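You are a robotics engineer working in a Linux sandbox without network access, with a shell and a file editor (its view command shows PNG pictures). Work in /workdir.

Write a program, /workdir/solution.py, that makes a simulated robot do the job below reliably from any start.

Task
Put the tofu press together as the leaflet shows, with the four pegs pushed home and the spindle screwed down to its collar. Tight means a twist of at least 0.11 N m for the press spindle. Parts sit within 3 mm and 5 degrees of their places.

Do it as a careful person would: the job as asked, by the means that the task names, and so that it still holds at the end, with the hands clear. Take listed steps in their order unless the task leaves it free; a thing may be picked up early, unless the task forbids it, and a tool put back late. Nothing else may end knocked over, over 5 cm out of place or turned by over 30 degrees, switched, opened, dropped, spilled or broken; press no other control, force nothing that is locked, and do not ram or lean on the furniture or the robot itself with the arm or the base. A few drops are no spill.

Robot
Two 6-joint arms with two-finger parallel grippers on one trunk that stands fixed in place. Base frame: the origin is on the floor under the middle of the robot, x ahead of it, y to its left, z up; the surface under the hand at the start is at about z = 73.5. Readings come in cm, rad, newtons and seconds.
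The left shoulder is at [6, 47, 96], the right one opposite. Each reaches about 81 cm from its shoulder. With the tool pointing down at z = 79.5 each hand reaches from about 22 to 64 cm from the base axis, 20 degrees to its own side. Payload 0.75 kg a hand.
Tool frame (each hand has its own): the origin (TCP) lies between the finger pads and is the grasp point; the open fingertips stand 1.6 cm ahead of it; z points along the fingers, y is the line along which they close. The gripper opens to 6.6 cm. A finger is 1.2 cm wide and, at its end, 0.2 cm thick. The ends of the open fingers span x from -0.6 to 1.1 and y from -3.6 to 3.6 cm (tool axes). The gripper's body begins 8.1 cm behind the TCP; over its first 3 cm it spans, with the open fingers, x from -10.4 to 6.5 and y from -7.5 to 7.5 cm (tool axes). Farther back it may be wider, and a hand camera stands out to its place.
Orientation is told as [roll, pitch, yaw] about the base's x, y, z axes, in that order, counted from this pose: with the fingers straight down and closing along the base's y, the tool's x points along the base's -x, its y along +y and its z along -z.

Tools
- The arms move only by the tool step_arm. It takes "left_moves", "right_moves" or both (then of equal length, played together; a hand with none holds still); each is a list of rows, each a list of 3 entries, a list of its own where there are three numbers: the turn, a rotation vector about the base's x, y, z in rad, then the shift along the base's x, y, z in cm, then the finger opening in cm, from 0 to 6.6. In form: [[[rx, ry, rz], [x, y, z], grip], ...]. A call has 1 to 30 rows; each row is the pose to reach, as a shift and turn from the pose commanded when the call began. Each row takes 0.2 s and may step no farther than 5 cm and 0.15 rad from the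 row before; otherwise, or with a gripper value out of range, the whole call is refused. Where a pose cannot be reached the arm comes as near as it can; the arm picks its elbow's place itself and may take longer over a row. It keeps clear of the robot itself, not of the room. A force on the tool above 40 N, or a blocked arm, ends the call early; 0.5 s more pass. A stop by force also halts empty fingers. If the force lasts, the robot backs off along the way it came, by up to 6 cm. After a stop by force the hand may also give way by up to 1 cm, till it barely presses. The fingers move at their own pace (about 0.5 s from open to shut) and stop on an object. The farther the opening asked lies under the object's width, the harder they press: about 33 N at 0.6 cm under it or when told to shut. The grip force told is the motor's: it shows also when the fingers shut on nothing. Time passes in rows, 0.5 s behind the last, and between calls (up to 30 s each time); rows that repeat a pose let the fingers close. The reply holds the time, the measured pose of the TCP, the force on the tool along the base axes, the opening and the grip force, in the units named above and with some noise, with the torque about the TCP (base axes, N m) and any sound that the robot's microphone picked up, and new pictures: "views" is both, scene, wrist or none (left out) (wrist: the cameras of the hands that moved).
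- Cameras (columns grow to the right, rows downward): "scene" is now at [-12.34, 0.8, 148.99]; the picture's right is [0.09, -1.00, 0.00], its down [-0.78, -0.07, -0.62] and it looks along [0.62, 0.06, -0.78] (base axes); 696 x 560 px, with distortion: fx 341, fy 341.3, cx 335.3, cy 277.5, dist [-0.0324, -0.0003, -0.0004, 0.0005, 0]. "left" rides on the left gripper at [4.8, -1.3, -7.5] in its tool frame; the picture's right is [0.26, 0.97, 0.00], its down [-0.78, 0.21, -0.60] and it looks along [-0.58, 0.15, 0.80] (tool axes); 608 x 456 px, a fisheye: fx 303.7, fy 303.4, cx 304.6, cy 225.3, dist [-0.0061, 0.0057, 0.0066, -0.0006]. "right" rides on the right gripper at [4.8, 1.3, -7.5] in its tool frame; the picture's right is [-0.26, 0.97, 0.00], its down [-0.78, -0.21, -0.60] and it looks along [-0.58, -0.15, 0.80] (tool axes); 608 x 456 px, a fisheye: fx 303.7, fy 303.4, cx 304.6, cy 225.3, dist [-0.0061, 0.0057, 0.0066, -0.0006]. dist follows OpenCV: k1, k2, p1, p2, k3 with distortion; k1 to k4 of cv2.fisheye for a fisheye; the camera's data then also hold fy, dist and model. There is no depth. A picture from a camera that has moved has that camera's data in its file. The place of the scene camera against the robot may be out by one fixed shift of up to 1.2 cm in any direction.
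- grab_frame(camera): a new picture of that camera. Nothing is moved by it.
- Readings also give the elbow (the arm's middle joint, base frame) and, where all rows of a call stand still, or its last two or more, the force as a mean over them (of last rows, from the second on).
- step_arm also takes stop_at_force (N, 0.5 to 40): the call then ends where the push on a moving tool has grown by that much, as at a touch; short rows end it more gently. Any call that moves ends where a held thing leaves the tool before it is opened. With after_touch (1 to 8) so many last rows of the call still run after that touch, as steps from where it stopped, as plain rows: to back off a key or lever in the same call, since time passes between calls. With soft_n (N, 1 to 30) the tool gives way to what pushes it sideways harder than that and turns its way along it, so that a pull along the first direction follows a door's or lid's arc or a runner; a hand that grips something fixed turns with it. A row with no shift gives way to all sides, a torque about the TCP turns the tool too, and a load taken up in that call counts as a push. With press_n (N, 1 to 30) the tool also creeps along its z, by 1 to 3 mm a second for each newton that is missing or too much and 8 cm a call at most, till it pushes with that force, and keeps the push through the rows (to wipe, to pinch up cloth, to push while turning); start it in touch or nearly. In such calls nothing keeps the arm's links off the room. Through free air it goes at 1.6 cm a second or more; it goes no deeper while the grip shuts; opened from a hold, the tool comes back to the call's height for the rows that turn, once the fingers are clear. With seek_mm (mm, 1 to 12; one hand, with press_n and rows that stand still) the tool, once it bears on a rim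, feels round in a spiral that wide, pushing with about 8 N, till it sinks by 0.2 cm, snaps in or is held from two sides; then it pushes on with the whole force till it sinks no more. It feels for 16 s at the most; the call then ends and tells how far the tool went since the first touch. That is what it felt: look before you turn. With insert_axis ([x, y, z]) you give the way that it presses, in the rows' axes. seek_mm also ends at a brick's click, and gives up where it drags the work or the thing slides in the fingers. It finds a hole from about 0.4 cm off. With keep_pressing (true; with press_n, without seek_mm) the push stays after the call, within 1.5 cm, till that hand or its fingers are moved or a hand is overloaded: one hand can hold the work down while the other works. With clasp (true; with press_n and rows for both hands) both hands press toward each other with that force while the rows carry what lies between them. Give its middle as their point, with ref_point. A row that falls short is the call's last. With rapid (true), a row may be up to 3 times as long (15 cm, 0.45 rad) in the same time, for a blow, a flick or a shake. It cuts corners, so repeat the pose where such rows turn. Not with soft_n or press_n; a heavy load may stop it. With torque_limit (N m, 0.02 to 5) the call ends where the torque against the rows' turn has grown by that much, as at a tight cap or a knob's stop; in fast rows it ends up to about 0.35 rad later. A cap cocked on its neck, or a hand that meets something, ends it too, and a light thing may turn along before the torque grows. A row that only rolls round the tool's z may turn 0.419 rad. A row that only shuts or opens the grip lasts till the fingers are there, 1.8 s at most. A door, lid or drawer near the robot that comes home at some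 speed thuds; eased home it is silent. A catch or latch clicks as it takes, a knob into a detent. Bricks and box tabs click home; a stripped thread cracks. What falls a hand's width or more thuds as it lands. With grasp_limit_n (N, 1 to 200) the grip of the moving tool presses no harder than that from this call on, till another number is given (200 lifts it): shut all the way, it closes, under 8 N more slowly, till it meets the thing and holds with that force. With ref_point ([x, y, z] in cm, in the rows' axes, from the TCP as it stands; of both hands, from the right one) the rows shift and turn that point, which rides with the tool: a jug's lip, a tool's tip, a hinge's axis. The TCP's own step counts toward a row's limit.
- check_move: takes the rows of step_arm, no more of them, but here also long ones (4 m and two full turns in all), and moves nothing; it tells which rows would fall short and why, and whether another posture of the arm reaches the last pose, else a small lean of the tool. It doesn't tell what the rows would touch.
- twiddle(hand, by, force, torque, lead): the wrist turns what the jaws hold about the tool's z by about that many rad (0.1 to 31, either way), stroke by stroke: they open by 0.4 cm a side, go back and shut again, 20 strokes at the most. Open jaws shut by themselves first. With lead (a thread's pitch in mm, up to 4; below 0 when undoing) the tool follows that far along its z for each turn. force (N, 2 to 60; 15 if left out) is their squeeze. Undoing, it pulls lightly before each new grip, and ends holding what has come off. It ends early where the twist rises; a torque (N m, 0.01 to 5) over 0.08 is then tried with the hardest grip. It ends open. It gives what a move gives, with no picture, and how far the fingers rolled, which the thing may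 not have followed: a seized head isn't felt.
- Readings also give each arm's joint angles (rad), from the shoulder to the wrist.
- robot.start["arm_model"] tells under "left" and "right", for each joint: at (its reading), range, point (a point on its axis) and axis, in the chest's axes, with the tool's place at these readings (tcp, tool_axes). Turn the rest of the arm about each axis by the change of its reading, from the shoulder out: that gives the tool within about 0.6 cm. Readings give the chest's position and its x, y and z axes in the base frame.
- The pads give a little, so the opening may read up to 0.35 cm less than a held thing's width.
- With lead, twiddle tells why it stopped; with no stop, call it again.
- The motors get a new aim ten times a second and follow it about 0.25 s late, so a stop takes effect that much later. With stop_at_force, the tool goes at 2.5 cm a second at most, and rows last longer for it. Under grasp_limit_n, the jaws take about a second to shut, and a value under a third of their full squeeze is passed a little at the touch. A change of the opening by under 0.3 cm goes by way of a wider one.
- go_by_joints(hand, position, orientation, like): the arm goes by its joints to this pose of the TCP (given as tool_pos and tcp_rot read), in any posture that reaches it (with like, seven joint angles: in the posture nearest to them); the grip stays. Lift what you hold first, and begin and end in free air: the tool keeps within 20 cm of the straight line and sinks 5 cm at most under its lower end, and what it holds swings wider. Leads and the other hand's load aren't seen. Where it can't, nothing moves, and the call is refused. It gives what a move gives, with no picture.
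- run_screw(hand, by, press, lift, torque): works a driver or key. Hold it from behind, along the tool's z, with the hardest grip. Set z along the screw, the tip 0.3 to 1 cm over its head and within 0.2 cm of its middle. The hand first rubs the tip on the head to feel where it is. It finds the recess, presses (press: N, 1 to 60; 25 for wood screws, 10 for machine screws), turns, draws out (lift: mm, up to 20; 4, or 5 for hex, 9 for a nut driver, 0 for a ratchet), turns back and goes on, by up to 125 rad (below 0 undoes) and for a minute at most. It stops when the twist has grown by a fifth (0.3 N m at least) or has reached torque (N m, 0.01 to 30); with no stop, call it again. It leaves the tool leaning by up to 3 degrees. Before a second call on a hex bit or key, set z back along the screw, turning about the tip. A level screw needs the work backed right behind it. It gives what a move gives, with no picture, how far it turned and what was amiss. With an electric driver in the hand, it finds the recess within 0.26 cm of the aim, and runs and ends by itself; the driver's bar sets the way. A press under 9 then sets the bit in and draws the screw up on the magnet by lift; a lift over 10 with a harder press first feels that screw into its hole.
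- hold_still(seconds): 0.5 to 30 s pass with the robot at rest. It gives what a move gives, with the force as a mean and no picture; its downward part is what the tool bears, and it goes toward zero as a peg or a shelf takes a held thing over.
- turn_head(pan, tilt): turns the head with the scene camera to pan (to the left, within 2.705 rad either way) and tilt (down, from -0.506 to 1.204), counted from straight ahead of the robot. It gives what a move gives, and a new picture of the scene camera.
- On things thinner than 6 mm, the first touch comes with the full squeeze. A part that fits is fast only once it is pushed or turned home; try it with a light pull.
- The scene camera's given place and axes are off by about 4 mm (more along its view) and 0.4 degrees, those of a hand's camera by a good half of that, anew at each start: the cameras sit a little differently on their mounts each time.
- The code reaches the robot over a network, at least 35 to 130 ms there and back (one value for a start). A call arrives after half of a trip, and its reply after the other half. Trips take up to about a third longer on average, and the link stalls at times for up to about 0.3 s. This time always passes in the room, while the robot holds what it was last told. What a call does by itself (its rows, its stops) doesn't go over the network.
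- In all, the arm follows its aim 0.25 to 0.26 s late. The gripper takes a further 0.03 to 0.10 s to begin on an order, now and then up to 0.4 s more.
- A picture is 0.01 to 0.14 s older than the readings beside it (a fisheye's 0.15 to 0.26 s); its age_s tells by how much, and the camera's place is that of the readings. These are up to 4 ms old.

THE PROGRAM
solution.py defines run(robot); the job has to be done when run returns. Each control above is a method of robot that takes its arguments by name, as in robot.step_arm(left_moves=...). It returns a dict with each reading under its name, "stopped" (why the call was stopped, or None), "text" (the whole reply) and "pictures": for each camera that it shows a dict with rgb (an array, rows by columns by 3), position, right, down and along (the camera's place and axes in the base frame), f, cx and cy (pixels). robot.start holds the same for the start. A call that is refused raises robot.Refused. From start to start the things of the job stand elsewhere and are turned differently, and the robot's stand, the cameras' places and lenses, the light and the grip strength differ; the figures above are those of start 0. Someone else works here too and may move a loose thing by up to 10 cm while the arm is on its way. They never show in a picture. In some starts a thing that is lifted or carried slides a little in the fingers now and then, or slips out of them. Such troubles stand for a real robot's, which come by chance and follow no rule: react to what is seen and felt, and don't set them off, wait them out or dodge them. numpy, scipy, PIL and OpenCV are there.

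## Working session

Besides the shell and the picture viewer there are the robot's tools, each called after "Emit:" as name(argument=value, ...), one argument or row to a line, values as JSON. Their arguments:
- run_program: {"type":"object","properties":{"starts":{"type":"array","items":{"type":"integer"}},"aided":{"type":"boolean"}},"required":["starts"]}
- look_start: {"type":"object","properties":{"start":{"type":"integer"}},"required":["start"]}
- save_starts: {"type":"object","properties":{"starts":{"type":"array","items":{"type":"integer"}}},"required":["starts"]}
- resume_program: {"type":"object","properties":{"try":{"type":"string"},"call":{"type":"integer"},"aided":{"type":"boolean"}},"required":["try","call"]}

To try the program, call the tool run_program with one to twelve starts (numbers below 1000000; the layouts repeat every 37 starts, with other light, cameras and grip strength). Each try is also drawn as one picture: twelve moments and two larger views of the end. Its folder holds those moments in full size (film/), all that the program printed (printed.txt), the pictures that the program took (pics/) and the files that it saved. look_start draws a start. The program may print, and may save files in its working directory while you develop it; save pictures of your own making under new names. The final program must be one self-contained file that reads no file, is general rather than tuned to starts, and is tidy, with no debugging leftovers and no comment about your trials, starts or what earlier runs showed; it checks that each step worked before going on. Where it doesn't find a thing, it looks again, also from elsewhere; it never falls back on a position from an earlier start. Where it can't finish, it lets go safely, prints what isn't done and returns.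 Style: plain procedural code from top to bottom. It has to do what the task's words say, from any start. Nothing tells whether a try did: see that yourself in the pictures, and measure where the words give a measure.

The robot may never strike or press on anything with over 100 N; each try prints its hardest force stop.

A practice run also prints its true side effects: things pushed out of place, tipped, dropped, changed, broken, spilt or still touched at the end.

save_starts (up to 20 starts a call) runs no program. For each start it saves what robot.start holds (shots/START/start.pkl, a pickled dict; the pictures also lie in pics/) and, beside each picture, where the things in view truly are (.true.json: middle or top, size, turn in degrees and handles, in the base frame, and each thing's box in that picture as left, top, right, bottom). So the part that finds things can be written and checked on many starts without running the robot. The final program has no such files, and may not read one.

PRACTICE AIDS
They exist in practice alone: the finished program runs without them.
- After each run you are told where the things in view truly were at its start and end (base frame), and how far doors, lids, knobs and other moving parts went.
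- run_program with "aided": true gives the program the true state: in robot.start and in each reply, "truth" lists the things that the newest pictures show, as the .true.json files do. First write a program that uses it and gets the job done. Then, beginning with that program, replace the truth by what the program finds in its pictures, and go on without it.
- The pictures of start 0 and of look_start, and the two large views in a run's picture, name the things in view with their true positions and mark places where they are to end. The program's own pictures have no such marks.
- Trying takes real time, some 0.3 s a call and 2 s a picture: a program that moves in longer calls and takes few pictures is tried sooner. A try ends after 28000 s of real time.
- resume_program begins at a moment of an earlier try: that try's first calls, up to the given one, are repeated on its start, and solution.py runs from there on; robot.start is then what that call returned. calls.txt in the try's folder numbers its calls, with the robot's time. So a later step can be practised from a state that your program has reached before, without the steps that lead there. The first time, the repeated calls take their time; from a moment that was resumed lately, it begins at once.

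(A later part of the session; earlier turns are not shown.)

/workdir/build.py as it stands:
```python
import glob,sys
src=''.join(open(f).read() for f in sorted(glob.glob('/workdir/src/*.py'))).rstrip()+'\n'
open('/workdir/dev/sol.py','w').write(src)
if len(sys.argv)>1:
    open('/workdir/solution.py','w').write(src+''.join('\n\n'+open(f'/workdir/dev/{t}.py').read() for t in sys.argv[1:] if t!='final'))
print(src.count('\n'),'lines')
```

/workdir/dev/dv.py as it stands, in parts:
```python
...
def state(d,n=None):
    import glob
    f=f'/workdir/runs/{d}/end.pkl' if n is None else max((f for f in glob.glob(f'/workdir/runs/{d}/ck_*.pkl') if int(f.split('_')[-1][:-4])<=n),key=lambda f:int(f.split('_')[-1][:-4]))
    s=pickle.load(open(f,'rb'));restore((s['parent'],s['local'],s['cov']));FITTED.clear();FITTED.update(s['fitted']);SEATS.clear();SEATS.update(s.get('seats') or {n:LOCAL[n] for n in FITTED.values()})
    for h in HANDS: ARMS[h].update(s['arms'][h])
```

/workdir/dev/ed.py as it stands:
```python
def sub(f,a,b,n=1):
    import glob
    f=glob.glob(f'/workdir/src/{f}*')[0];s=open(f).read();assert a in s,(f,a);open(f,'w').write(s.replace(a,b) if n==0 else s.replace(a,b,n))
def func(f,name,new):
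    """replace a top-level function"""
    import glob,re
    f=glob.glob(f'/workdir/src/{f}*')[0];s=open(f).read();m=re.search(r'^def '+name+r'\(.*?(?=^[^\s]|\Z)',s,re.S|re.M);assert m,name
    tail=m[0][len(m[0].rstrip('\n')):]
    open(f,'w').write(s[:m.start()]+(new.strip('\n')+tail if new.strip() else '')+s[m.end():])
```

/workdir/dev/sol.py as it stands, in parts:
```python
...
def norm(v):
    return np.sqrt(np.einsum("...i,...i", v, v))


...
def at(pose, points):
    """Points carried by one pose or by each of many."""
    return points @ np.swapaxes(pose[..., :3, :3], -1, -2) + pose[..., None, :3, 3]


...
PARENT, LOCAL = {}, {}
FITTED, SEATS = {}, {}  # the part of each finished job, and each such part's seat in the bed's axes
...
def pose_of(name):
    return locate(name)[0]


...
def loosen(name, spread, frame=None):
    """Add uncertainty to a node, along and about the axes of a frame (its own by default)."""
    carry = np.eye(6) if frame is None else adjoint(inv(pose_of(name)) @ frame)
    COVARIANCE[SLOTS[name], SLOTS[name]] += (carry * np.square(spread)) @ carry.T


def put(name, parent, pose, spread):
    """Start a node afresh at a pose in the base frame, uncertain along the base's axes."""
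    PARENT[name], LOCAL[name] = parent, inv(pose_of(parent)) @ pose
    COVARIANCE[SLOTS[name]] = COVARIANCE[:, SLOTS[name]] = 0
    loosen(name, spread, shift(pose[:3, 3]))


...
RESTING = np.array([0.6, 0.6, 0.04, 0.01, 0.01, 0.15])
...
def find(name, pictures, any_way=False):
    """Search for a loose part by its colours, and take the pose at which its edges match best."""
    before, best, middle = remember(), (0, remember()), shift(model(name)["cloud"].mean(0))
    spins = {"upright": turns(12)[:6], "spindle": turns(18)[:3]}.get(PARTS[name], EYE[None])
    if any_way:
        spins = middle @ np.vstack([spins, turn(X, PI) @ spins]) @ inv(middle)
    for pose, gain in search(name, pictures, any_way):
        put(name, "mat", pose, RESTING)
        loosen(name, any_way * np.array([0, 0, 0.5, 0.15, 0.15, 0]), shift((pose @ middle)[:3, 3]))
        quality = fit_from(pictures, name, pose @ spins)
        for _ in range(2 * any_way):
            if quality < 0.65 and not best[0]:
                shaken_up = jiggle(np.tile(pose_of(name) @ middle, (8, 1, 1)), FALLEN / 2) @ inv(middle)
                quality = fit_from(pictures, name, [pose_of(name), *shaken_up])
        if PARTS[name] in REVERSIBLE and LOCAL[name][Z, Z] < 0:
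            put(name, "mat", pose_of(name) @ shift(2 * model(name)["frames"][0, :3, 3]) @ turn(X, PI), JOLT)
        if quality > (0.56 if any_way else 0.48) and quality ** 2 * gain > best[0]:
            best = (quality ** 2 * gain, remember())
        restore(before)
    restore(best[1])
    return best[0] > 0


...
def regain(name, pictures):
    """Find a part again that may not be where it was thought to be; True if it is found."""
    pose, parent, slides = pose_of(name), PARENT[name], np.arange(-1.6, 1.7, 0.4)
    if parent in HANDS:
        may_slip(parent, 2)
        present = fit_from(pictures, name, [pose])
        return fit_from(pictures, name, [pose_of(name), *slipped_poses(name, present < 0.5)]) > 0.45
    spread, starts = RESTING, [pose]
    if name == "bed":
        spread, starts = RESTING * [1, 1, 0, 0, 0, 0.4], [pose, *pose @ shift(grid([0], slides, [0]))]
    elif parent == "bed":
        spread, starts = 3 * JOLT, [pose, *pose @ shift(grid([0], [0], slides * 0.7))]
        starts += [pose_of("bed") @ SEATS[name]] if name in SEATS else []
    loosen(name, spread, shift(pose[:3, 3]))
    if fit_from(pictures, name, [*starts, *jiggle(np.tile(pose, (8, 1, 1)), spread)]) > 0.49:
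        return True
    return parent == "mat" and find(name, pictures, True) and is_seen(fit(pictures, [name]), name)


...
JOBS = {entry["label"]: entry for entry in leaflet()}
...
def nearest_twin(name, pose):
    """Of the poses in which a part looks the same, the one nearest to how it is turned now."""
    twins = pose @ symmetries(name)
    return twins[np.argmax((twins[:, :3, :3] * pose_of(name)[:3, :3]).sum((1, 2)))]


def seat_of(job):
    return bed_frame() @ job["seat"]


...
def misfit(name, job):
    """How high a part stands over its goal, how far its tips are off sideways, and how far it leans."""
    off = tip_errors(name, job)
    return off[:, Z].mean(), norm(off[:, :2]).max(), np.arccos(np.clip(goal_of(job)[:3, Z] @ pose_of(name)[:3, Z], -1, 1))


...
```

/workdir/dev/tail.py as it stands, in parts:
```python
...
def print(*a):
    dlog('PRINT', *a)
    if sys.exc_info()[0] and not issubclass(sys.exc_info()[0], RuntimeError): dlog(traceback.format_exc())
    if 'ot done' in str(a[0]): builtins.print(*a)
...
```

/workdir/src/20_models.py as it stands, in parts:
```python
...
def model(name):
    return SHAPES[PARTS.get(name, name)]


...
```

```bash
kill -- -$(cat /tmp/bash_jobs.1000/4755a4f5db74/pid); cd /workdir/dev; sort -n o1.txt o2.txt | cut -c1-330
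```

```text
6 beam [48.9 21.8 75.4] up [-0.    0.38  0.92] OK cpu7 t66 L16[down beam [32.  6.]]L19>19 []
9 slat 2 [ 50.5 -23.3  76.3] up [ 0. -0. -1.] FAIL cpu254 t33 R0[down spindle [ 34. -14.]] ['the slat is out of reach', 'the slat is out of reach', 'the slat is out of reach', 'the slat is out of reach', 'the slat is out of reach', 'the slat is out of reach', 'the slat is out of reach', 'the slat is out of reach']
10 upright 2 [ 70.2 -10.8  75.7] up [-0.01  1.    0.  ] FAIL cpu107 t53 R30[down spindle [ 54. -31.]]R0[down spindle [ 54. -39.]] ['the upright is out of reach', 'the upright is out of reach', 'the upright is out of reach', 'the upright is out of reach', 'the upright is out of reach', 'the upright is out of reach', 'the upright 
12 slat 1 [ 49.8 -18.7  76.3] up [-0.  0. -1.] FAIL cpu208 t33 R30[down spindle [ 68. -29.]] ['the slat is out of reach', 'the slat is out of reach', 'the slat is out of reach', 'the slat is out of reach', 'the slat is out of reach', 'the slat is out of reach', 'the slat is out of reach', 'the slat is out of reach']
32 slat 1 [ 65.5 -13.1  76.3] up [ 0. -0. -1.] FAIL cpu135 t33 L39[down beam [60. 34.]] ['the slat is out of reach', 'the slat is out of reach', 'the slat is out of reach', 'the slat is out of reach', 'the slat is out of reach', 'the slat is out of reach', 'the slat is out of reach', 'the slat is out of reach']
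33 upright 2 [68.3 -3.7 76.5] up [-0.66 -0.75 -0.  ] OK cpu5 t61 R25[down upright 2 [ 42. -39.]]R50>50 []
35 slat 1 [ 52.8 -13.3  76.5] up [-0.78  0.    0.63] OK cpu11 t88 R67[down slat 1 [ 47. -19.]]R49L69>29 []
41 beam [46.  24.5 75. ] up [-0.    0.99  0.13] OK cpu7 t67 L0[down beam [31.  9.]]L0>89 []
```

```bash
cd /workdir; grep -h -B14 'zero-size' runs/*/log.txt | head -40; ls runs/013_start78 | grep -v ck_; cat runs/013_start78/printed.txt | head; head -c 1500 runs/013_start78/calls.txt
```

```text
1450 2062.3 REGAIN long side 2 False
1450 2062.3 REGAIN short side 1 False
1450 2062.3 REGAIN short side 2 False
1450 2062.3 REGAIN lid False
1450 2062.3 REGAIN upright 2 False
1450 2062.3 REGAIN spindle False
1450 2062.3 REGAIN peg 2 False
1450 2062.3 REGAIN peg 4 False
1450 2062.3 LOOK slr 7.2s bed:172/0.22 beam:76/0.21 long side 1:34/0.40 long side 2:72/0.29 short side 1:48/0.26 short side 2:35/0.26 lid:39/0.06 upright 1:13/0.20 upright 2:47/0.12 spindle:69/0.13 block:11/0.05 peg 1:17/0.20 peg 2:54/0.18 peg 4:21/0.25 bed [ 10.93 -19.61  -7.36]  mis[0.24 0.17 5.42][  22.9 -175.2   -0.3]
1450 2062.3 PRINT upper left peg: the peg is out of reach
1450 2062.3 JOB inspect lower right peg
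1452 2071.6 REGAIN bed False
1452 2071.6 LOOK l 0.7s bed:71/0.11 beam:11/0.31 long side 1:16/0.13 short side 1:15/0.16 short side 2:18/0.06 peg 4:13/0.16 bed [ 10.93 -19.61  -7.36] 
1452 2071.6 JOB fit_part lower right peg
1452 2071.6 PRINT lower right peg: zero-size array to reduction operation minimum which has no identity
--
    plan = plan_slide(name, lambda: suits(name)) if name == "bed" or is_flat(name) else None
           ~~~~~~~~~~^^^^^^^^^^^^^^^^^^^^^^^^^^^
  File "solution.py", line 1230, in plan_slide
    moves = moves[floor_gaps(name, start @ centre @ from_step(moves) @ inv(centre)) > 0.4]
                  ~~~~~~~~~~^^^^^^^^^^^^^^^^^^^^^^^^^^^^^^^^^^^^^^^^^^^^^^^^^^^^^^^
  File "solution.py", line 1206, in floor_gaps
    return np.where(np.abs(body_distance("mat", feet) - 1).max(-1) < 0.5, np.min(gaps, 0), -1)
                                                                          ~~~~~~^^^^^^^^^
    return _wrapreduction(a, np.minimum, 'min', axis, None, out,
                          keepdims=keepdims, initial=initial, where=where)
    return ufunc.reduce(obj, axis, dtype, out, **passkwargs)
           ~~~~~~~~~~~~^^^^^^^^^^^^^^^^^^^^^^^^^^^^^^^^^^^^^
ValueError: zero-size array to reduction operation minimum which has no identity

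1456 2073.8 REGAIN bed False
1456 2073.8 REGAIN beam False
1456 2073.8 REGAIN long side 1 False
1456 2073.8 REGAIN long side 2 False
1456 2073.8 REGAIN short side 1 False
1456 2073.8 REGAIN short side 2 False
1456 2073.8 REGAIN lid False
1456 2073.8 REGAIN upright 2 False
calls.pkl
calls.txt
end.pkl
film
film.png
log.txt
p
pics
printed.txt
solution.py
1 2.4 s step_arm
2 4.7 s step_arm
3 5.8 s turn_head
4 9.8 s step_arm
5 10.5 s step_arm
6 10.6 s grab_frame
7 14.1 s step_arm
8 14.8 s step_arm
9 14.9 s grab_frame
10 18.6 s step_arm
11 21.4 s step_arm
12 22.1 s step_arm
13 22.2 s grab_frame
14 27.0 s step_arm
15 27.8 s step_arm
16 27.8 s grab_frame
17 34.2 s step_arm
18 35.0 s step_arm
19 35.0 s grab_frame
20 38.3 s step_arm
21 39.0 s step_arm
22 39.1 s grab_frame
23 42.4 s step_arm
24 43.2 s step_arm
25 43.2 s grab_frame
26 65.0 s step_arm
27 65.8 s step_arm
28 65.8 s grab_frame
29 67.3 s step_arm
30 68.9 s step_arm
31 69.9 s step_arm
32 70.6 s step_arm
33 70.7 s grab_frame
34 71.9 s step_arm
35 73.1 s step_arm
36 74.1 s step_arm
37 75.2 s step_arm
38 82.8 s step_arm
39 83.5 s step_arm
40 83.6 s grab_frame
41 85.5 s step_arm
42 86.7 s step_arm
43 88.7 s step_arm
44 89.9 s step_arm
45 90.7 s step_arm
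46 90.7 s grab_frame
47 90.8 s grab_frame
48 103.5 s step_arm
49 104.3 s step_arm
50 104.3 s grab_frame
51 105.8 s step_arm
52 106.8 s step_arm
53 107.6 s step_arm
54 107.6 s grab_frame
55 108.9 s step_arm
56 109.8 s step_arm
57 111.1 s step_arm
58 115.1 s step_arm
59 116.3 s step_arm
60 117.7 s step_arm
61 121.7 s step_arm
62 125.9 s step_arm
63 126.7 s step_arm
64 126.7 s grab_frame
65 133.7 s step_arm
66 135.5 s step_arm
67 136.2 s step_arm
68 136.3 s grab_frame
69 140.5 s step_arm
70 141.3 s step_arm
71 141.3 s grab_frame
72 143.3 s step_arm
73 144.1 s step_arm
74 144.1 s grab_frame
75 147.7 s step_arm
76 148.4 s step_arm
77 
```

```bash
cd /workdir/dev; cat > e_tmp.py <<'E'
from ed import *
sub('50','np.min(gaps, 0), -1)','np.min(gaps, 0, initial=99), -1)')
sub('45','''        put(name, "mat", pose, RESTING)
        loosen(name, any_way''','''        pose = nearest_twin(name, pose) if name in PARENT else pose
        put(name, "mat", pose, RESTING)
        loosen(name, any_way''')
sub('65','find(name, pictures, True) and','find(name, pictures, name != "bed") and')
E
python e_tmp.py; cd ..; python build.py tail cap; cd dev; timeout 280 python stub.py 18 4 > o1.txt 2>&1 & cd /workdir/dev; timeout 280 python stub.py 36 8 > o2.txt 2>&1; wait; cat o1.txt o2.txt
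```

```text
2386 lines
18 cpu63 t829 p288 [slide bed l [-0. -0.] 0.1]R50[down spindle [ 57. -20.]] upr:R49L63>39 upr:R49>49 peg:R0L30>30 peg:R0L80>31 sla:L29>30 sla:R40[down slat 2 [38. -4.]]L29>29 lon:L29>29 lon:L10>10 sho:L19>19 sho:L50R74>39 lid:L19>19 blo:R59>59 bea:L30>29 peg:R0L112>0 peg:R0L31>35 spi:R69>70 turn:l30/60 poke:l28r28l5r5
room: the bed is out of reach
slat 2: the slat is out of reach
slat 2: the slat is out of reach
slat 2: the slat is out of reach
4 cpu100 t946 p315 L9[down lid [42. 32.]][slide bed l [-10.   0.] -0.0](!1.1 e0.67)R80[down upright 2 [ 71. -40.]]R0[down slat 1 [ 61. -37.]](!1.6 e0.72)R60[down spindle [ 46. -39.]]R0[down slat 1 [ 54. -19.]] upr:R69>69!1.2 upr:R29>29 peg:R0L48>30 peg:R0L99>31 sla:R50>49 sla:[slide slat 2 r [ 0. -7.] 0.2]R49>49 lon:L19>19 lon:L9>9 sho:L19>19 sho:L59R38>39 lid:L20>19 blo:R29>29 bea:L49>49 peg:R0L54>0 peg:R14L89>35 spi:R40>39 turn:l30/60 poke:l28r40l5r5
rss MB 210.528
36 cpu59 t832 p289 [slide bed l [-0. -0.] 0.1] upr:R70L81>50 upr:R70>69 peg:R0L38>29 peg:R0L71>31 sla:R39L59>39 sla:R19L41>59 lon:L29>29 lon:L9>9 sho:L19>19 sho:L19[down short side 1 [40. 47.]]L39>40 lid:L19>19 blo:L19>20 bea:L19>19 peg:R0L94>0 peg:R0L38>35 spi:R70>70 turn:l30/60 poke:l28r28l5r5
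8 cpu52 t724 p272  upr:R40L53>59 upr:R29>29 peg:R0L48>30 peg:R0L89>31 sla:R39>39 sla:R29>29 lon:L29>29 lon:L10>10 sho:L39>40 sho:(!1.1 e2.24)L40>40 lid:L19>19 blo:L19>19 bea:L19>19 peg:R0L81>10 peg:R0L89>35 spi:R40>39 turn:l30/60 poke:l28r40l5r5
rss MB 208.248
```

Emit:
run_program(
  starts=[39,45,61,62,64,65],
  aided=true,
)

```text
start 39: the program ran to its end; ended at 1722 s after 1226 calls; force stops 0; side effects: none; picture: runs/015_start39/film.png
truly, at the start (base frame, cm): press bed middle [48.0, 2.5, 77.5], turned -90.0 degrees; long mould side middle [46.0, 43.5, 78.0], turned 0.0 degrees; short mould side middle [46.0, 34.5, 78.0], turned 0.0 degrees; drain slat middle [45.0, -18.5, 75.5], turned -90.0 degrees; press upright middle [32.2, -37.9, 83.5], turned 172.0 degrees; long mould side middle [46.0, 39.0, 78.0], turned 0.0 degrees; short mould side middle [46.0, 30.0, 78.0], turned 0.0 degrees; drain slat middle [65.5, -39.0, 75.5], turned -4.0 degrees; press upright middle [67.1, -22.3, 83.5], turned -173.0 degrees; locking peg middle [34.7, -17.5, 76.4], turned -90.0 degrees; locking peg middle [34.7, -22.5, 76.4], turned -90.0 degrees; locking peg middle [34.7, -27.5, 76.4], turned -90.0 degrees; locking peg middle [34.7, -32.5, 76.4], turned -90.0 degrees; press lid middle [33.8, 2.5, 77.3], turned -90.0 degrees; round pressure block middle [37.5, -37.6, 76.7], turned -28.0 degrees; press beam middle [46.0, 23.0, 75.8], turned 0.0 degrees
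truly, at the end (base frame, cm): press bed middle [48.1, 2.5, 77.5], turned -90.0 degrees; long mould side middle [53.2, 2.5, 79.7], turned 90.0 degrees; short mould side middle [48.2, 9.0, 79.7], turned 179.0 degrees; press upright middle [48.1, -9.0, 85.5], turned 90.0 degrees; long mould side middle [43.1, 2.6, 79.7], turned -90.0 degrees; short mould side middle [48.1, -4.0, 79.7], turned 179.0 degrees; press upright middle [48.2, 14.0, 85.5], turned -90.0 degrees; locking peg middle [47.5, 14.0, 78.7], turned 88.0 degrees; locking peg middle [47.3, -9.0, 78.7], turned 88.0 degrees; locking peg middle [47.4, 14.0, 92.4], turned 91.0 degrees; locking peg middle [47.3, -9.0, 92.4], turned 84.0 degrees; press lid middle [48.1, 2.5, 80.9], turned -90.0 degrees; round pressure block middle [48.2, 2.6, 84.5], turned 153.0 degrees; press beam middle [48.1, 2.5, 90.8], turned 90.0 degrees; press spindle middle [48.1, 2.5, 91.0], turned 121.0 degrees

start 45: the program ran to its end; ended at 1660 s after 1249 calls; force stops 0; side effects: none; picture: runs/015_start45/film.png
truly, at the start (base frame, cm): press bed middle [48.0, 2.5, 77.5], turned -90.0 degrees; long mould side middle [46.0, 43.5, 78.0], turned 0.0 degrees; short mould side middle [46.0, 34.5, 78.0], turned 0.0 degrees; drain slat middle [45.0, -18.5, 75.5], turned -90.0 degrees; press upright middle [67.2, -20.8, 83.5], turned -52.0 degrees; long mould side middle [46.0, 39.0, 78.0], turned 0.0 degrees; short mould side middle [46.0, 30.0, 78.0], turned 0.0 degrees; drain slat middle [47.9, -27.6, 75.5], turned 158.0 degrees; press upright middle [53.2, -16.0, 83.5], turned -143.0 degrees; locking peg middle [34.7, -17.5, 76.4], turned -90.0 degrees; locking peg middle [34.7, -22.5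, 76.4], turned -90.0 degrees; locking peg middle [34.7, -27.5, 76.4], turned -90.0 degrees; locking peg middle [34.7, -32.5, 76.4], turned -90.0 degrees; press lid middle [33.7, 5.8, 77.3], turned 88.0 degrees; round pressure block middle [30.3, -12.2, 76.7], turned -55.0 degrees; press beam middle [46.0, 23.0, 75.8], turned 0.0 degrees
truly, at the end (base frame, cm): press bed middle [47.9, 2.3, 77.5], turned -89.0 degrees; long mould side middle [53.0, 2.4, 79.7], turned 91.0 degrees; short mould side middle [47.8, 8.8, 79.7], turned -179.0 degrees; press upright middle [47.6, 13.7, 85.5], turned 91.0 degrees; long mould side middle [42.9, 2.1, 79.7], turned -89.0 degrees; short mould side middle [48.1, -4.3, 79.7], turned -179.0 degrees; press upright middle [48.2, -9.3, 85.5], turned -89.0 degrees; locking peg middle [46.9, 13.8, 78.7], turned 92.0 degrees; locking peg middle [47.5, -9.2, 92.4], turned -73.0 degrees; locking peg middle [47.4, -9.2, 78.7], turned 83.0 degrees; locking peg middle [47.0, 13.8, 92.4], turned 88.0 degrees; press lid middle [47.9, 2.3, 80.9], turned 92.0 degrees; round pressure block middle [47.9, 2.3, 84.5], turned -62.0 degrees; press beam middle [47.9, 2.2, 90.8], turned 91.0 degrees; press spindle middle [47.9, 2.2, 91.0], turned 120.0 degrees

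start 61: the program ran to its end; ended at 1547 s after 1153 calls; force stops 0; side effects: none; picture: runs/015_start61/film.png
truly, at the start (base frame, cm): press bed middle [48.0, 2.5, 77.5], turned -90.0 degrees; long mould side middle [46.0, 43.5, 78.0], turned 0.0 degrees; short mould side middle [46.0, 34.5, 78.0], turned 0.0 degrees; drain slat middle [64.2, -27.4, 75.5], turned -93.0 degrees; press upright middle [53.3, -21.0, 83.5], turned -31.0 degrees; long mould side middle [46.0, 39.0, 78.0], turned 0.0 degrees; short mould side middle [46.0, 30.0, 78.0], turned 0.0 degrees; drain slat middle [42.5, -23.3, 75.5], turned -179.0 degrees; press upright middle [45.2, -32.6, 83.5], turned 99.0 degrees; locking peg middle [34.7, -17.5, 76.4], turned -90.0 degrees; locking peg middle [34.7, -22.5, 76.4], turned -90.0 degrees; locking peg middle [34.7, -27.5, 76.4], turned -90.0 degrees; locking peg middle [34.7, -32.5, 76.4], turned -90.0 degrees; press lid middle [32.2, -2.6, 77.3], turned -104.0 degrees; round pressure block middle [41.3, -38.2, 76.7], turned -162.0 degrees; press beam middle [33.8, 29.5, 75.8], turned 89.0 degrees
truly, at the end (base frame, cm): press bed middle [48.1, 2.5, 77.5], turned -90.0 degrees; long mould side middle [53.1, 2.4, 79.7], turned 89.0 degrees; short mould side middle [48.1, 9.0, 79.7], turned 180.0 degrees; press upright middle [48.1, 14.0, 85.5], turned 90.0 degrees; long mould side middle [43.0, 2.4, 79.7], turned -90.0 degrees; short mould side middle [48.0, -4.2, 79.7], turned 180.0 degrees; press upright middle [48.0, -9.0, 85.5], turned -90.0 degrees; locking peg middle [47.5, 13.9, 78.6], turned 90.0 degrees; locking peg middle [47.3, -9.0, 78.7], turned 87.0 degrees; locking peg middle [47.4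, 14.0, 92.4], turned 83.0 degrees; locking peg middle [47.3, -9.0, 92.4], turned 75.0 degrees; press lid middle [48.2, 2.5, 80.9], turned -91.0 degrees; round pressure block middle [48.1, 2.4, 84.5], turned 14.0 degrees; press beam middle [48.0, 2.5, 90.8], turned 90.0 degrees; press spindle middle [48.0, 2.5, 91.0], turned 168.0 degrees

start 62: the program ran to its end; ended at 1662 s after 1216 calls; force stops 0; side effects: none; picture: runs/015_start62/film.png
truly, at the start (base frame, cm): press bed middle [48.0, 7.5, 77.5], turned -90.0 degrees; long mould side middle [46.0, 48.5, 78.0], turned 0.0 degrees; short mould side middle [46.0, 39.5, 78.0], turned 0.0 degrees; drain slat middle [60.9, -5.9, 75.5], turned 170.0 degrees; press upright middle [41.0, -29.5, 83.5], turned 101.0 degrees; long mould side middle [46.0, 44.0, 78.0], turned 0.0 degrees; short mould side middle [46.0, 35.0, 78.0], turned 0.0 degrees; drain slat middle [32.7, -4.7, 75.5], turned 179.0 degrees; press upright middle [47.4, -33.4, 83.5], turned 49.0 degrees; locking peg middle [34.7, -12.5, 76.4], turned -90.0 degrees; locking peg middle [34.7, -17.5, 76.4], turned -90.0 degrees; locking peg middle [34.7, -22.5, 76.4], turned -90.0 degrees; locking peg middle [34.7, -27.5, 76.4], turned -90.0 degrees; press lid middle [33.8, 7.5, 77.3], turned -90.0 degrees; round pressure block middle [48.1, -12.2, 76.7], turned 41.0 degrees; press beam middle [60.0, 23.8, 75.8], turned -90.0 degrees
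truly, at the end (base frame, cm): press bed middle [48.2, 7.5, 77.5], turned -91.0 degrees; long mould side middle [53.3, 7.4, 79.7], turned 89.0 degrees; short mould side middle [48.4, 14.0, 79.7], turned 179.0 degrees; press upright middle [48.4, 18.9, 85.5], turned -91.0 degrees; long mould side middle [43.2, 7.5, 79.7], turned -91.0 degrees; short mould side middle [48.2, 0.9, 79.7], turned 179.0 degrees; press upright middle [48.1, -4.0, 85.5], turned 89.0 degrees; locking peg middle [47.3, -4.0, 78.7], turned 80.0 degrees; locking peg middle [47.8, 18.9, 78.6], turned 89.0 degrees; locking peg middle [47.7, 19.0, 92.4], turned 87.0 degrees; locking peg middle [47.3, -4.0, 92.4], turned 73.0 degrees; press lid middle [48.3, 7.5, 80.9], turned -91.0 degrees; round pressure block middle [48.2, 7.5, 84.5], turned -50.0 degrees; press beam middle [48.2, 7.5, 90.8], turned -91.0 degrees; press spindle middle [48.2, 7.5, 91.0], turned -134.0 degrees; red tea towel middle [41.0, -53.8, 76.1], its own corners [[36.4, -57.8, 74.9], [41.6, -63.3, 74.2], [48.1, -54.2, 74.2], [43.4, -42.7, 74.2]], 15% lying open

start 64: the program ran to its end; ended at 1741 s after 1295 calls; force stops 0; side effects: none; picture: runs/015_start64/film.png
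truly, at the start (base frame, cm): press bed middle [48.0, 7.5, 77.5], turned -90.0 degrees; long mould side middle [46.0, 48.5, 78.0], turned 0.0 degrees; short mould side middle [46.0, 39.5, 78.0], turned 0.0 degrees; drain slat middle [50.8, -13.5, 75.5], turned -152.0 degrees; press upright middle [45.9, -23.6, 83.5], turned 80.0 degrees; long mould side middle [46.0, 44.0, 78.0], turned 0.0 degrees; short mould side middle [46.0, 35.0, 78.0], turned 0.0 degrees; drain slat middle [62.9, -20.0, 75.5], turned 13.0 degrees; press upright middle [52.8, -36.3, 83.5], turned 107.0 degrees; locking peg middle [34.7, -12.5, 76.4], turned -90.0 degrees; locking peg middle [34.7, -17.5, 76.4], turned -90.0 degrees; locking peg middle [34.7, -22.5, 76.4], turned -90.0 degrees; locking peg middle [34.7, -27.5, 76.4], turned -90.0 degrees; press lid middle [33.8, 7.5, 77.3], turned -90.0 degrees; round pressure block middle [50.5, -28.7, 76.5], turned -71.0 degrees; press beam middle [46.0, 28.0, 75.8], turned 0.0 degrees
truly, at the end (base frame, cm): press bed middle [48.1, 7.4, 77.5], turned -89.0 degrees; long mould side middle [53.2, 7.4, 79.7], turned 91.0 degrees; short mould side middle [48.1, 13.9, 79.7], turned -179.0 degrees; press upright middle [48.0, 18.9, 85.5], turned -90.0 degrees; long mould side middle [43.1, 7.3, 79.7], turned -89.0 degrees; short mould side middle [48.2, 0.9, 79.7], turned -179.0 degrees; press upright middle [48.3, -4.2, 85.5], turned -90.0 degrees; locking peg middle [47.4, 18.9, 78.6], turned 91.0 degrees; locking peg middle [47.6, -4.2, 78.6], turned 91.0 degrees; locking peg middle [47.4, 18.8, 92.4], turned 75.0 degrees; locking peg middle [47.6, -4.1, 92.4], turned 84.0 degrees; press lid middle [48.1, 7.4, 80.9], turned -90.0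 degrees; round pressure block middle [48.2, 7.5, 84.5], turned -135.0 degrees; press beam middle [48.1, 7.4, 90.8], turned -89.0 degrees; press spindle middle [48.1, 7.4, 91.0], turned 3.0 degrees; red tea towel middle [41.0, -53.8, 76.1], its own corners [[36.4, -57.8, 74.9], [41.6, -63.3, 74.2], [48.1, -54.2, 74.2], [43.4, -42.7, 74.2]], 15% lying open

start 65: the program ran to its end; ended at 1367 s after 1020 calls; force stops 0; side effects: none; picture: runs/015_start65/film.png
truly, at the start (base frame, cm): press bed middle [47.9, 3.3, 77.5], turned -90.0 degrees; long mould side middle [46.2, 44.3, 78.0], turned 0.0 degrees; short mould side middle [46.2, 35.3, 78.0], turned 0.0 degrees; drain slat middle [33.8, -11.5, 75.5], turned -85.0 degrees; press upright middle [60.2, 1.5, 83.5], turned -55.0 degrees; long mould side middle [46.2, 39.8, 78.0], turned 0.0 degrees; short mould side middle [46.1, 30.8, 78.0], turned 0.0 degrees; drain slat middle [49.1, -25.6, 75.5], turned 99.0 degrees; press upright middle [57.6, -14.3, 83.5], turned -81.0 degrees; locking peg middle [34.5, -16.6, 76.4], turned -90.0 degrees; locking peg middle [34.4, -21.6, 76.4], turned -90.0 degrees; locking peg middle [34.4, -26.6, 76.4], turned -90.0 degrees; locking peg middle [34.4, -31.6, 76.4], turned -90.0 degrees; press lid middle [33.7, 3.4, 77.3], turned -90.0 degrees; round pressure block middle [61.7, -9.2, 76.7], turned 166.0 degrees; press beam middle [43.0, 23.3, 75.8], turned -5.0 degrees
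truly, at the end (base frame, cm): press bed middle [48.0, 3.3, 77.5], turned -90.0 degrees; long mould side middle [53.1, 3.3, 79.7], turned 90.0 degrees; short mould side middle [48.0, 9.9, 79.7], turned 180.0 degrees; press upright middle [48.0, 14.8, 85.5], turned -90.0 degrees; long mould side middle [43.0, 3.4, 79.7], turned -90.0 degrees; short mould side middle [48.0, -3.2, 79.7], turned 179.0 degrees; press upright middle [47.9, -8.2, 85.5], turned -90.0 degrees; locking peg middle [47.3, 14.8, 78.7], turned 93.0 degrees; locking peg middle [47.2, -8.2, 78.7], turned 99.0 degrees; locking peg middle [47.4, 14.7, 92.4], turned 88.0 degrees; locking peg middle [47.2, -8.1, 92.4], turned -77.0 degrees; press lid middle [48.0, 3.4, 80.9], turned -91.0 degrees; round pressure block middle [48.0, 3.3, 84.5], turned -172.0 degrees; press beam middle [48.0, 3.3, 90.8], turned -90.0 degrees; press spindle middle [48.0, 3.3, 91.0], turned 163.0 degrees
```

```bash
cd /workdir/dev; python sm.py '015*' | cut -c1-1500; cat > jd.py <<'E'
"""end state as estimated"""
from dv import *
import glob
for d in sorted(glob.glob('/workdir/runs/'+sys.argv[1])):
    d=os.path.basename(d);state(d);o=[]
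    for l,j in JOBS.items():
        if l not in FITTED: o.append(l+':MISSING');continue
        n=FITTED[l];S=nearest_twin(n,seat_of(j));P=model(n)['points'];c=((P.min(0)+P.max(0))/2)[None]
        e=norm(at(S,c)-at(pose_of(n),c))[0];a=np.degrees(np.arccos(min(1,S[:3,2]@pose_of(n)[:3,2])))
        if e>.15 or a>2 or j['kind']=='peg': o.append(f'{l}:{e:.2f}/{a:.1f}'+(f'({misfit(n,j)[0]:.2f}/{np.degrees(misfit(n,j)[2]):.1f})' if 'upper' in l else ''))
    print(d,' '.join(o))
E
python jd.py '015*'
```

```text
== 015_start39

25 t42 fit left upright: Gr70=6.09 .....0.4 S3.05 P2.62 P1.79 P0.52 P0.29 ~r0.09 P0.05 =0.04 
84 t128 fit right upright: Gr50=6.28 .....1.0 .0.3 S2.96 P2.00 P0.31 P-0.02 =-0.01 
133 t185 fit lower left peg: Gr0 Gl48=7.52 .....1.2 S4.09 P3.02 P2.01 P0.98 P0.02 P0.02 =0.03 
206 t282 fit lower right peg: Gr0 Gl76=7.18 .....1.9 ..0.9 S4.24 P3.47 P2.49 P1.56 P0.61 P0.03 =0.01 
280 t377 fit left slat: Gr50 ! right arm finds no clear way.....2.8 ....1.5 ....1.7 S0.33 P0.02 =0.01 
337 t460 fit right slat: Gr20 Gr30=4.02 ...0.8 .0.1 S0.33 P0.02 =0.02 
396 t532 fit far long side: Gl29=3.47 ..0.5 ....1.9 ....0.8 S0.11 P0.02 =0.03 
446 t595 fit near long side: Gl10=3.41 .....1.0 ....1.5 ...0.3 S0.07 P0.01 =0.02 
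497 t663 fit left short side: Gl40=8.25 .....0.9 .0.7 S5.34 P4.41 P3.96 P3.72 ~r3.19 P1.42 P0.01 =0.03 
558 t730 fit right short side: Gl39=8.86 .....1.6 ....0.5 S5.53 P4.27 P2.62 P0.91 P0.04 =0.06 
616 t801 fit lid: Gl20=6.96 .....1.1 ....0.4 S3.88 P2.88 P1.23 P0.02 =0.02 
668 t862 fit block: Gr30=3.17 .....0.8 S0.29 P0.07 C0.06 C0.07 C0.11 =0.05 
718 t923 fit beam: Gl20=7.15 .....1.0 ...0.6 S3.92 P2.65 P1.13 P0.11 =0.09 
769 t986 fit upper left peg: Gr0 Gl82=6.21 .....0.6 .0.5 S3.47 P2.31 P1.65 P0.64 P-0.03 =0.03 
837 t1071 fit upper right peg: Gr0 Gl61=6.35 ....0.6 ....1.6 ...0.8 S3.38 P2.40 P1.64 P0.88 P0.06 P0.01 =0.09 
920 t1182 fit spindle: Gr40=7.60 .....1.4 ...0.5 S4.44 P3.39 P2.03 =2.00 
968 t1240 tig spindle: Gl30T1.93  Gl30T1.89  Gl30T1.80  Gl30T1.69  Gl30T1.60  Gl30T1.54  Gl30T1.45  Gl29T1.39  Gl30T1.29  Gl30T1.21  Gl30T1.14  Gl30T1.04  Gl30T0.96  Gl30T0.86  Gl30T0.78  Gl30T0.73  Gl30T0.63  Gl30T0.55  Gl30T0.46  Gl30T0.37 
1172 t1610 tig spindle: Gl30T0.22  Gl30T0.08  Gl30T!0.06  Gl30T!0.04 
1223 t1707 wit withdrawing: !The press is put together. END 16 wall 2993 cpu 176
== 015_start45

25 t37 fit left upright: Gr40 Gl41=6.21 ...1.0 .0.8 S2.90 P2.01 P0.46 P0.09 =0.10 
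87 t114 fit right upright: Gr30=6.26 ..1.0 .0.5 S3.01 P1.93 P0.29 P0.03 =0.01 
134 t161 fit lower left peg: Gr0 Gl44=7.37 .....0.5 S4.10 P3.14 P2.16 P1.21 P0.24 P0.03 =0.03 
202 t249 fit lower right peg: Gr0 Gl72=7.24 ..1.1 S4.19 P3.32 P2.40 P1.52 P0.56 P0.00 =0.01 
267 t326 fit left slat: Gr40=3.56 ...1.1 ..0.1 S0.39 P0.04 =0.03 
308 t381 fit right slat: Gr30=3.64 .....1.1 ...0.7 S0.44 P0.03 =0.03 
350 t432 fit far long side: Gl28=2.76 ...0.4 S-0.02 P-0.01 =0.36  Gl32P0.35 ~r0.01 P-0.00 =-0.01 
414 t499 fit near long side: Gl10=3.42 ....0.6 S0.35 P0.36 ~r0.03 P-0.00 =-0.03 
459 t556 fit left short side: Gl40=8.31 ...0.1 S5.42 P4.58 P2.84 P1.18 P-0.03 =0.00 
505 t602 fit right short side: Gl39=8.36 .....1.8 .0.5 S5.39 P4.13 P2.55 P1.19 P0.03 =0.04 
560 t664 fit lid: Gl20=6.88 ....0.7 .0.8 S3.56 P2.58 P0.98 P0.04 =0.02 
607 t713 fit block: Gl19=3.68 .....0.3 S0.18 P0.06 C0.05 =0.04 
650 t765 fit beam: Gl19=6.65 ...0.7 ..0.3 S4.31 ~r3.88 P2.67 P1.04 P0.16 =0.09 
703 t834 fit upper left peg: Gr0 Gl65=6.37 ..0.8 S3.70 ~r3.78 ...0.6 ....1.1 S3.72 ~r3.38 P2.68 P1.74 P1.08 P0.21 P-0.02 =0.16 
814 t973 fit upper right peg: Gr0 Gl52=6.49 ...0.7 .0.7 S3.83 ~r3.21 P2.68 P2.03 P0.99 P0.82 ~r0.60 P0.49 ~r0.38 P0.27 =0.36 
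915 t1105 fit spindle: Gr40=7.72 ..0.4 S4.30 P3.26 P2.04 =2.02 
952 t1142 tig spindle: Gl30T1.94  Gl30T1.92  Gl30T1.81  Gl30T1.72  Gl30T1.61  Gl30T1.55  Gl30T1.45  Gl30T1.38  Gl30T1.28  Gl30T1.21  Gl30T1.12  Gl30T1.05  Gl29T0.96  Gl30T0.88  Gl30T0.81  Gl29T0.70  Gl30T0.64  Gl30T0.55  Gl30T0.47  Gl30T0.39 
1148 t1468 tig spindle: Gl31T0.29  Gl29T0.22  Gl30T0.12  Gl30T0.04  Gl30T!0.00  Gl29T0.03  Gl30T!0.02 
1246 t1647 wit withdrawing: !The press is put together. END 16 wall 3099 cpu 196
== 015_start61

24 t34 fit left upright: Gr80=6.10 ....0.4 S3.05 P2.30 P0.92 P0.07 =0.06 
69 t95 fit right upright: Gr50=6.01 ..0.1 S3.02 P2.05 P0.29 P0.04 =0.06 
112 t142 fit lower left peg: Gr14 Gl80=7.42 ...0.7 S4.07 P3.06 P2.03 P1.01 P0.04 P0.03 =0.04 
179 t231 fit lower right peg: Gr0 Gl71=7.30 ..0.2 S4.24 P3.37 P2.49 P1.60 P0.77 P-0.00 =0.00 
244 t312 fit left slat: Gr49=3.56 ..0.3 S0.44 P0.02 =0.01 
278 t359 fit right slat: Gr30=3.68 ..0.4 S0.35 P0.02 =0.03 
310 t395 fit far long side: Gl29=3.43 ....0.4 S0.02 P0.01 =0.02 
345 t439 fit near long side: Gl10=3.25 ...0.3 ...0.2 S0.42 ~r0.36 P0.36 ~r0.36 P0.34 ~r0.13 P-0.01 =0.00 
406 t513 fit left short side: Gl39=8.35 ..0.2 S5.47 P4.58 P2.91 P1.25 P0.07 =0.07 
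452 t563 fit right short side: Gl39=8.78 ...0.6 S5.39 P4.38 P2.96 P1.32 P0.06 =0.05 
501 t622 fit lid: Gl19=6.79 .....0.6 S3.75 P2.46 P0.85 P0.01 C0.05 C0.08 C0.03 C0.13 =0.01 
562 t678 fit block: Gr29=3.76 ...0.6 S0.42 P0.04 C0.06 C0.10 C0.04 =0.04 
610 t736 fit beam: Gl29=7.19 ....0.1 S4.07 P3.10 P1.68 P0.18 P0.11 =0.09 
660 t791 fit upper left peg: Gr0 Gl55=6.60 .....0.9 ...0.7 S3.36 P2.16 P1.21 P0.43 P-0.02 =0.10 
731 t875 fit upper right peg: Gr0 Gl51=6.43 ....0.8 ...1.0 S3.52 ~r3.06 P2.71 P2.03 P1.43 P0.23 P0.07 =0.13 
824 t1001 fit spindle: Gr40=7.99 ..0.3 S4.52 P3.46 P2.03 =2.03 
861 t1040 tig spindle: Gl30T1.93  Gl30T1.88  Gl30T1.77  Gl30T1.68  Gl30T1.58  Gl29T1.51  Gl30T1.43  Gl29T1.37  Gl30T1.26  Gl30T1.23  Gl30T1.15  Gl30T1.04  Gl30T0.95  Gl29T0.85  Gl29T0.79  Gl30T0.69  Gl30T0.60  Gl30T0.52  Gl30T0.41 
1031 t1314 tig spindle: Gl31T0.33  Gl30T0.27  Gl30T0.18  Gl30T0.10  Gl30T!0.02  Gl30T!0.03 
1151 t1535 wit withdrawing: !The press is put together. END 16 wall 2736 cpu 164
== 015_start62

25 t35 fit left upright: Gr60 Gl98=5.94 ..0.9 ....0.5 S3.08 P2.04 P0.37 P0.06 =0.08 
87 t103 fit right upright: Gr30=6.52 .....1.2 ....2.3 ..0.9 S3.02 P2.01 P0.36 P0.02 =0.03 
144 t160 fit lower left peg: Gr0 Gl52=7.51 ..1.1 .0.7 S4.24 P3.26 P2.32 P1.31 P0.34 P0.02 =0.03 
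216 t247 fit lower right peg: Gr0 Gl55=7.20 ..0.5 S4.19 P3.34 P2.43 P1.57 P0.65 P0.01 =0.02 
281 t325 fit left slat: Gl20 ! slat has slipped out of l Gr39 Gl49=3.17 .....1.5 ....1.0 S0.38 P0.04 =0.04 
357 t424 fit right slat: Gl21=3.29 ...1.5 ...0.2 S0.43 P0.03 =0.03 
422 t526 fit far long side: Gl19=2.01 ....0.5 ....1.7 ....1.4 S0.38 P0.38 ~r0.29 P0.02 =0.02 
481 t601 fit near long side: Gl10=3.36 ...0.4 S0.06 P0.01 =0.02 
521 t663 fit left short side: Gl39=8.11 .....1.4 ...0.9 S5.37 P4.30 P2.51 P0.72 P-0.03 =0.04 
576 t718 fit right short side: Gl40=8.08 .....1.7 ...0.5 S5.38 P4.44 P2.80 P1.14 P0.03 =0.04 
635 t792 fit lid: Gl10=7.05 .....0.9 ....0.8 S3.67 P2.31 P0.52 P0.03 =0.02 
687 t854 fit block: Gr40=4.04 .....0.6 S0.31 P0.06 C0.04 C0.07 =0.03 
733 t913 fit beam: Gl19=6.44 .....0.3 S3.84 P2.76 P1.29 P0.05 =0.06 
779 t966 fit upper left peg: Gr0 Gl80=6.43 ...1.2 ...1.6 ..0.3 S3.27 P2.38 P1.46 P0.46 P0.04 =0.11 
852 t1049 fit upper right peg: Gr0 Gl56=6.52 ....0.9 ...1.2 S3.23 P2.23 P1.38 P0.57 P0.06 =0.10 
920 t1129 fit spindle: Gr50 ! spindle has slipped out of th Gr16=7.16 ....0.8 S4.55 P3.87 P2.22 P2.03 =2.01 
1006 t1246 tig spindle: Gl20T1.91  Gl19T1.72  Gl20T1.56  Gl20T1.39  Gl20T1.24  Gl19T0.98  Gl20T0.90  Gl20T0.74  Gl20T0.53  Gl20T0.35 
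1121 t1467 tig spindle: Gl20T0.21  Gl20T0.07  Gl19T!0.03  Gl20T!0.07 
1214 t1651 wit withdrawing: !The press is put together. END 16 wall 2912 cpu 191
== 015_start64

25 t39 fet slat 2: Gr11
48 t81 fit left upright: Gr60 Gl57=6.03 .....1.6 ....1.6 ....3.1 S3.72 ~r3.66 ....0.3 S3.09 P2.28 P0.69 P0.03 =0.03 
149 t197 fit right upright: Gr30=5.81 ....0.7 ....2.4 .0.4 S3.06 P2.13 P0.50 P0.08 =0.09 
203 t251 fit lower left peg: Gr14 Gl40=7.49 .....2.4 ...0.6 S4.05 P3.19 P2.21 P1.30 P0.43 P0.04 =0.04 
277 t346 fit lower right peg: Gr0 Gl41=7.21 .....1.4 ..1.0 S4.21 P3.43 P2.68 P1.70 P1.35 P1.20 ~r0.85 P0.11 =0.13 
360 t447 fit left slat: Gr30 Gl64=3.29 .....1.1 ....1.6 ....3.2 S0.44 P0.03 =0.03 
429 t533 fit right slat: Gr30 ! slat has slipped out of r Gr40=3.79 .....0.7 ....1.6 ....2.8 S0.25 P0.02 =0.03 
525 t674 fit far long side: Gl19=3.38 ...0.8 .0.9 S0.06 P0.04 =0.04 
563 t716 fit near long side: Gl10=3.49 .....0.7 S0.05 P-0.03 =-0.03 
601 t769 fit left short side: Gl39=8.19 .....2.0 ....1.2 S5.36 P4.35 P2.54 P1.01 P-0.01 =0.02 
658 t834 fit right short side: Gl39=8.44 .....1.7 ....1.7 ...0.4 S5.21 P4.19 P2.50 P1.03 P0.04 =0.04 
722 t908 fit lid: Gl10=6.90 .....1.3 ...0.2 S3.74 P2.58 P0.98 P0.03 C0.06 C0.08 =0.01 
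780 t962 fit block: Gr20=3.37 .....0.6 S0.35 P0.02 =0.03 
818 t1013 fit beam: Gl10=7.27 .....1.1 ....0.6 S4.22 P3.33 P1.73 P0.16 P0.08 =0.08 
875 t1074 fit upper left peg: Gr0 Gl90=6.18 .....0.5 .0.6 S3.49 P2.40 P1.88 P1.06 P0.25 P0.05 =0.10 
946 t1153 fit upper right peg: Gr17 Gl65=6.63 .....1.5 ....0.9 S3.59 ~r2.87 P1.77 P0.77 P0.07 =0.13 
1017 t1236 fit spindle: Gr50=7.40 ..0.1 S4.43 P3.66 P2.04 P2.04 =2.02 
1061 t1298 tig spindle: Gl20T1.87  Gl20T1.72  Gl20T1.57  Gl20T1.39  Gl20T1.22  Gl20T1.05  Gl20T0.83  Gl20T0.72  Gl20T0.53  Gl20T0.36 
1193 t1547 tig spindle: Gl21T0.22  Gl20T0.04  Gl20T!0.03  Gl19T!0.00 
1292 t1728 wit withdrawing: !The press is put together. END 16 wall 3083 cpu 207
== 015_start65

25 t38 fit left upright: Gl40=5.99 ..0.4 S2.91 P2.03 P0.29 P0.08 =0.07 
66 t80 fit right upright: Gr30=5.93 ..0.1 S2.93 P2.08 P0.48 P0.03 =0.02 
107 t118 fit lower left peg: Gr14 Gl59=7.79 ...0.2 S4.03 P3.09 P2.15 P1.17 P0.15 P0.02 =0.03 
172 t194 fit lower right peg: Gr0 Gl40=7.29 ....0.8 S4.20 P3.39 P2.56 P1.71 P0.84 P0.03 =0.02 
242 t285 fit left slat: Gr40 Gl58=3.41 ....0.2 S0.43 P0.06 =0.04 
295 t366 fit right slat: Gr10=3.22 .....0.3 S0.62 P0.08 =0.04 
334 t422 fit far long side: Gl19=3.39 .....0.6 S0.31 P0.05 =0.05 
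372 t476 fit near long side: Gl10=3.54 .....0.3 S0.09 P0.00 =-0.00 
410 t522 fit left short side: Gl39=7.72 .....0.4 S5.47 P4.67 P3.01 P1.44 P0.06 =0.08 
459 t577 fit right short side: Gl39=8.33 ....0.6 S5.26 P4.49 P2.91 P1.36 P0.04 =0.04 
509 t636 fit lid: Gl9=6.93 ....0.2 S3.30 P1.47 P0.03 P0.04 C0.05 C0.27 C0.02 =0.02 
565 t684 fit block: Gr29=2.96 ....0.5 S0.36 P0.05 C0.04 C0.03 C0.17 C0.04 =0.03 
620 t745 fit beam: Gl40=7.14 ..0.3 S3.96 P2.86 P1.29 P0.11 =0.10 
665 t804 fit upper left peg: Gr0 Gl69=6.38 ..0.4 S3.47 P2.50 P1.64 P0.67 P-0.05 =0.04 
726 t878 fit upper right peg: Gr30 Gl65=6.42 ...0.3 S3.41 P2.51 P1.70 P0.79 P-0.04 =0.04 
786 t947 fit spindle: Gr40=7.59 ...0.4 S4.53 P3.66 P2.03 P2.02 =2.03 
829 t993 tig spindle: Gl30T1.84  Gl30T1.66  Gl30T1.49  Gl29T1.42  Gl30T1.17  Gl30T1.06  Gl30T0.91  Gl30T0.70  Gl29T0.50  Gl30T0.37 
930 t1193 tig spindle: Gl30T0.25  Gl30T0.11  Gl29T!0.01  Gl29T!0.02 
1018 t1355 wit withdrawing: !The press is put together. END 16 wall 2435 cpu 156
015_start39 lower left peg:0.17/0.7 lower right peg:0.21/0.9 upper left peg:0.18/4.5(0.13/4.5) upper right peg:0.16/4.0(0.21/4.0)
015_start45 lower left peg:0.22/1.4 lower right peg:0.17/2.4 upper left peg:0.10/3.5(0.09/3.5) upper right peg:0.12/4.3(0.11/4.3)
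015_start61 lower left peg:0.05/1.0 lower right peg:0.12/3.8 upper left peg:0.14/5.5(0.07/5.5) upper right peg:0.16/4.4(0.11/4.4)
015_start62 lower left peg:0.05/0.4 lower right peg:0.11/1.8 block:0.29/6.0 upper left peg:0.16/4.0(0.06/4.0) upper right peg:0.17/3.4(0.15/3.4) spindle:0.15/0.7
015_start64 lower left peg:0.09/1.2 lower right peg:0.10/1.0 upper left peg:0.09/3.0(0.03/3.0) upper right peg:0.10/5.6(0.09/5.6) spindle:0.16/0.3
015_start65 lower left peg:0.16/2.6 lower right peg:0.15/2.0 upper left peg:0.24/4.7(-0.05/4.7) upper right peg:0.12/4.5(0.07/4.5)
```

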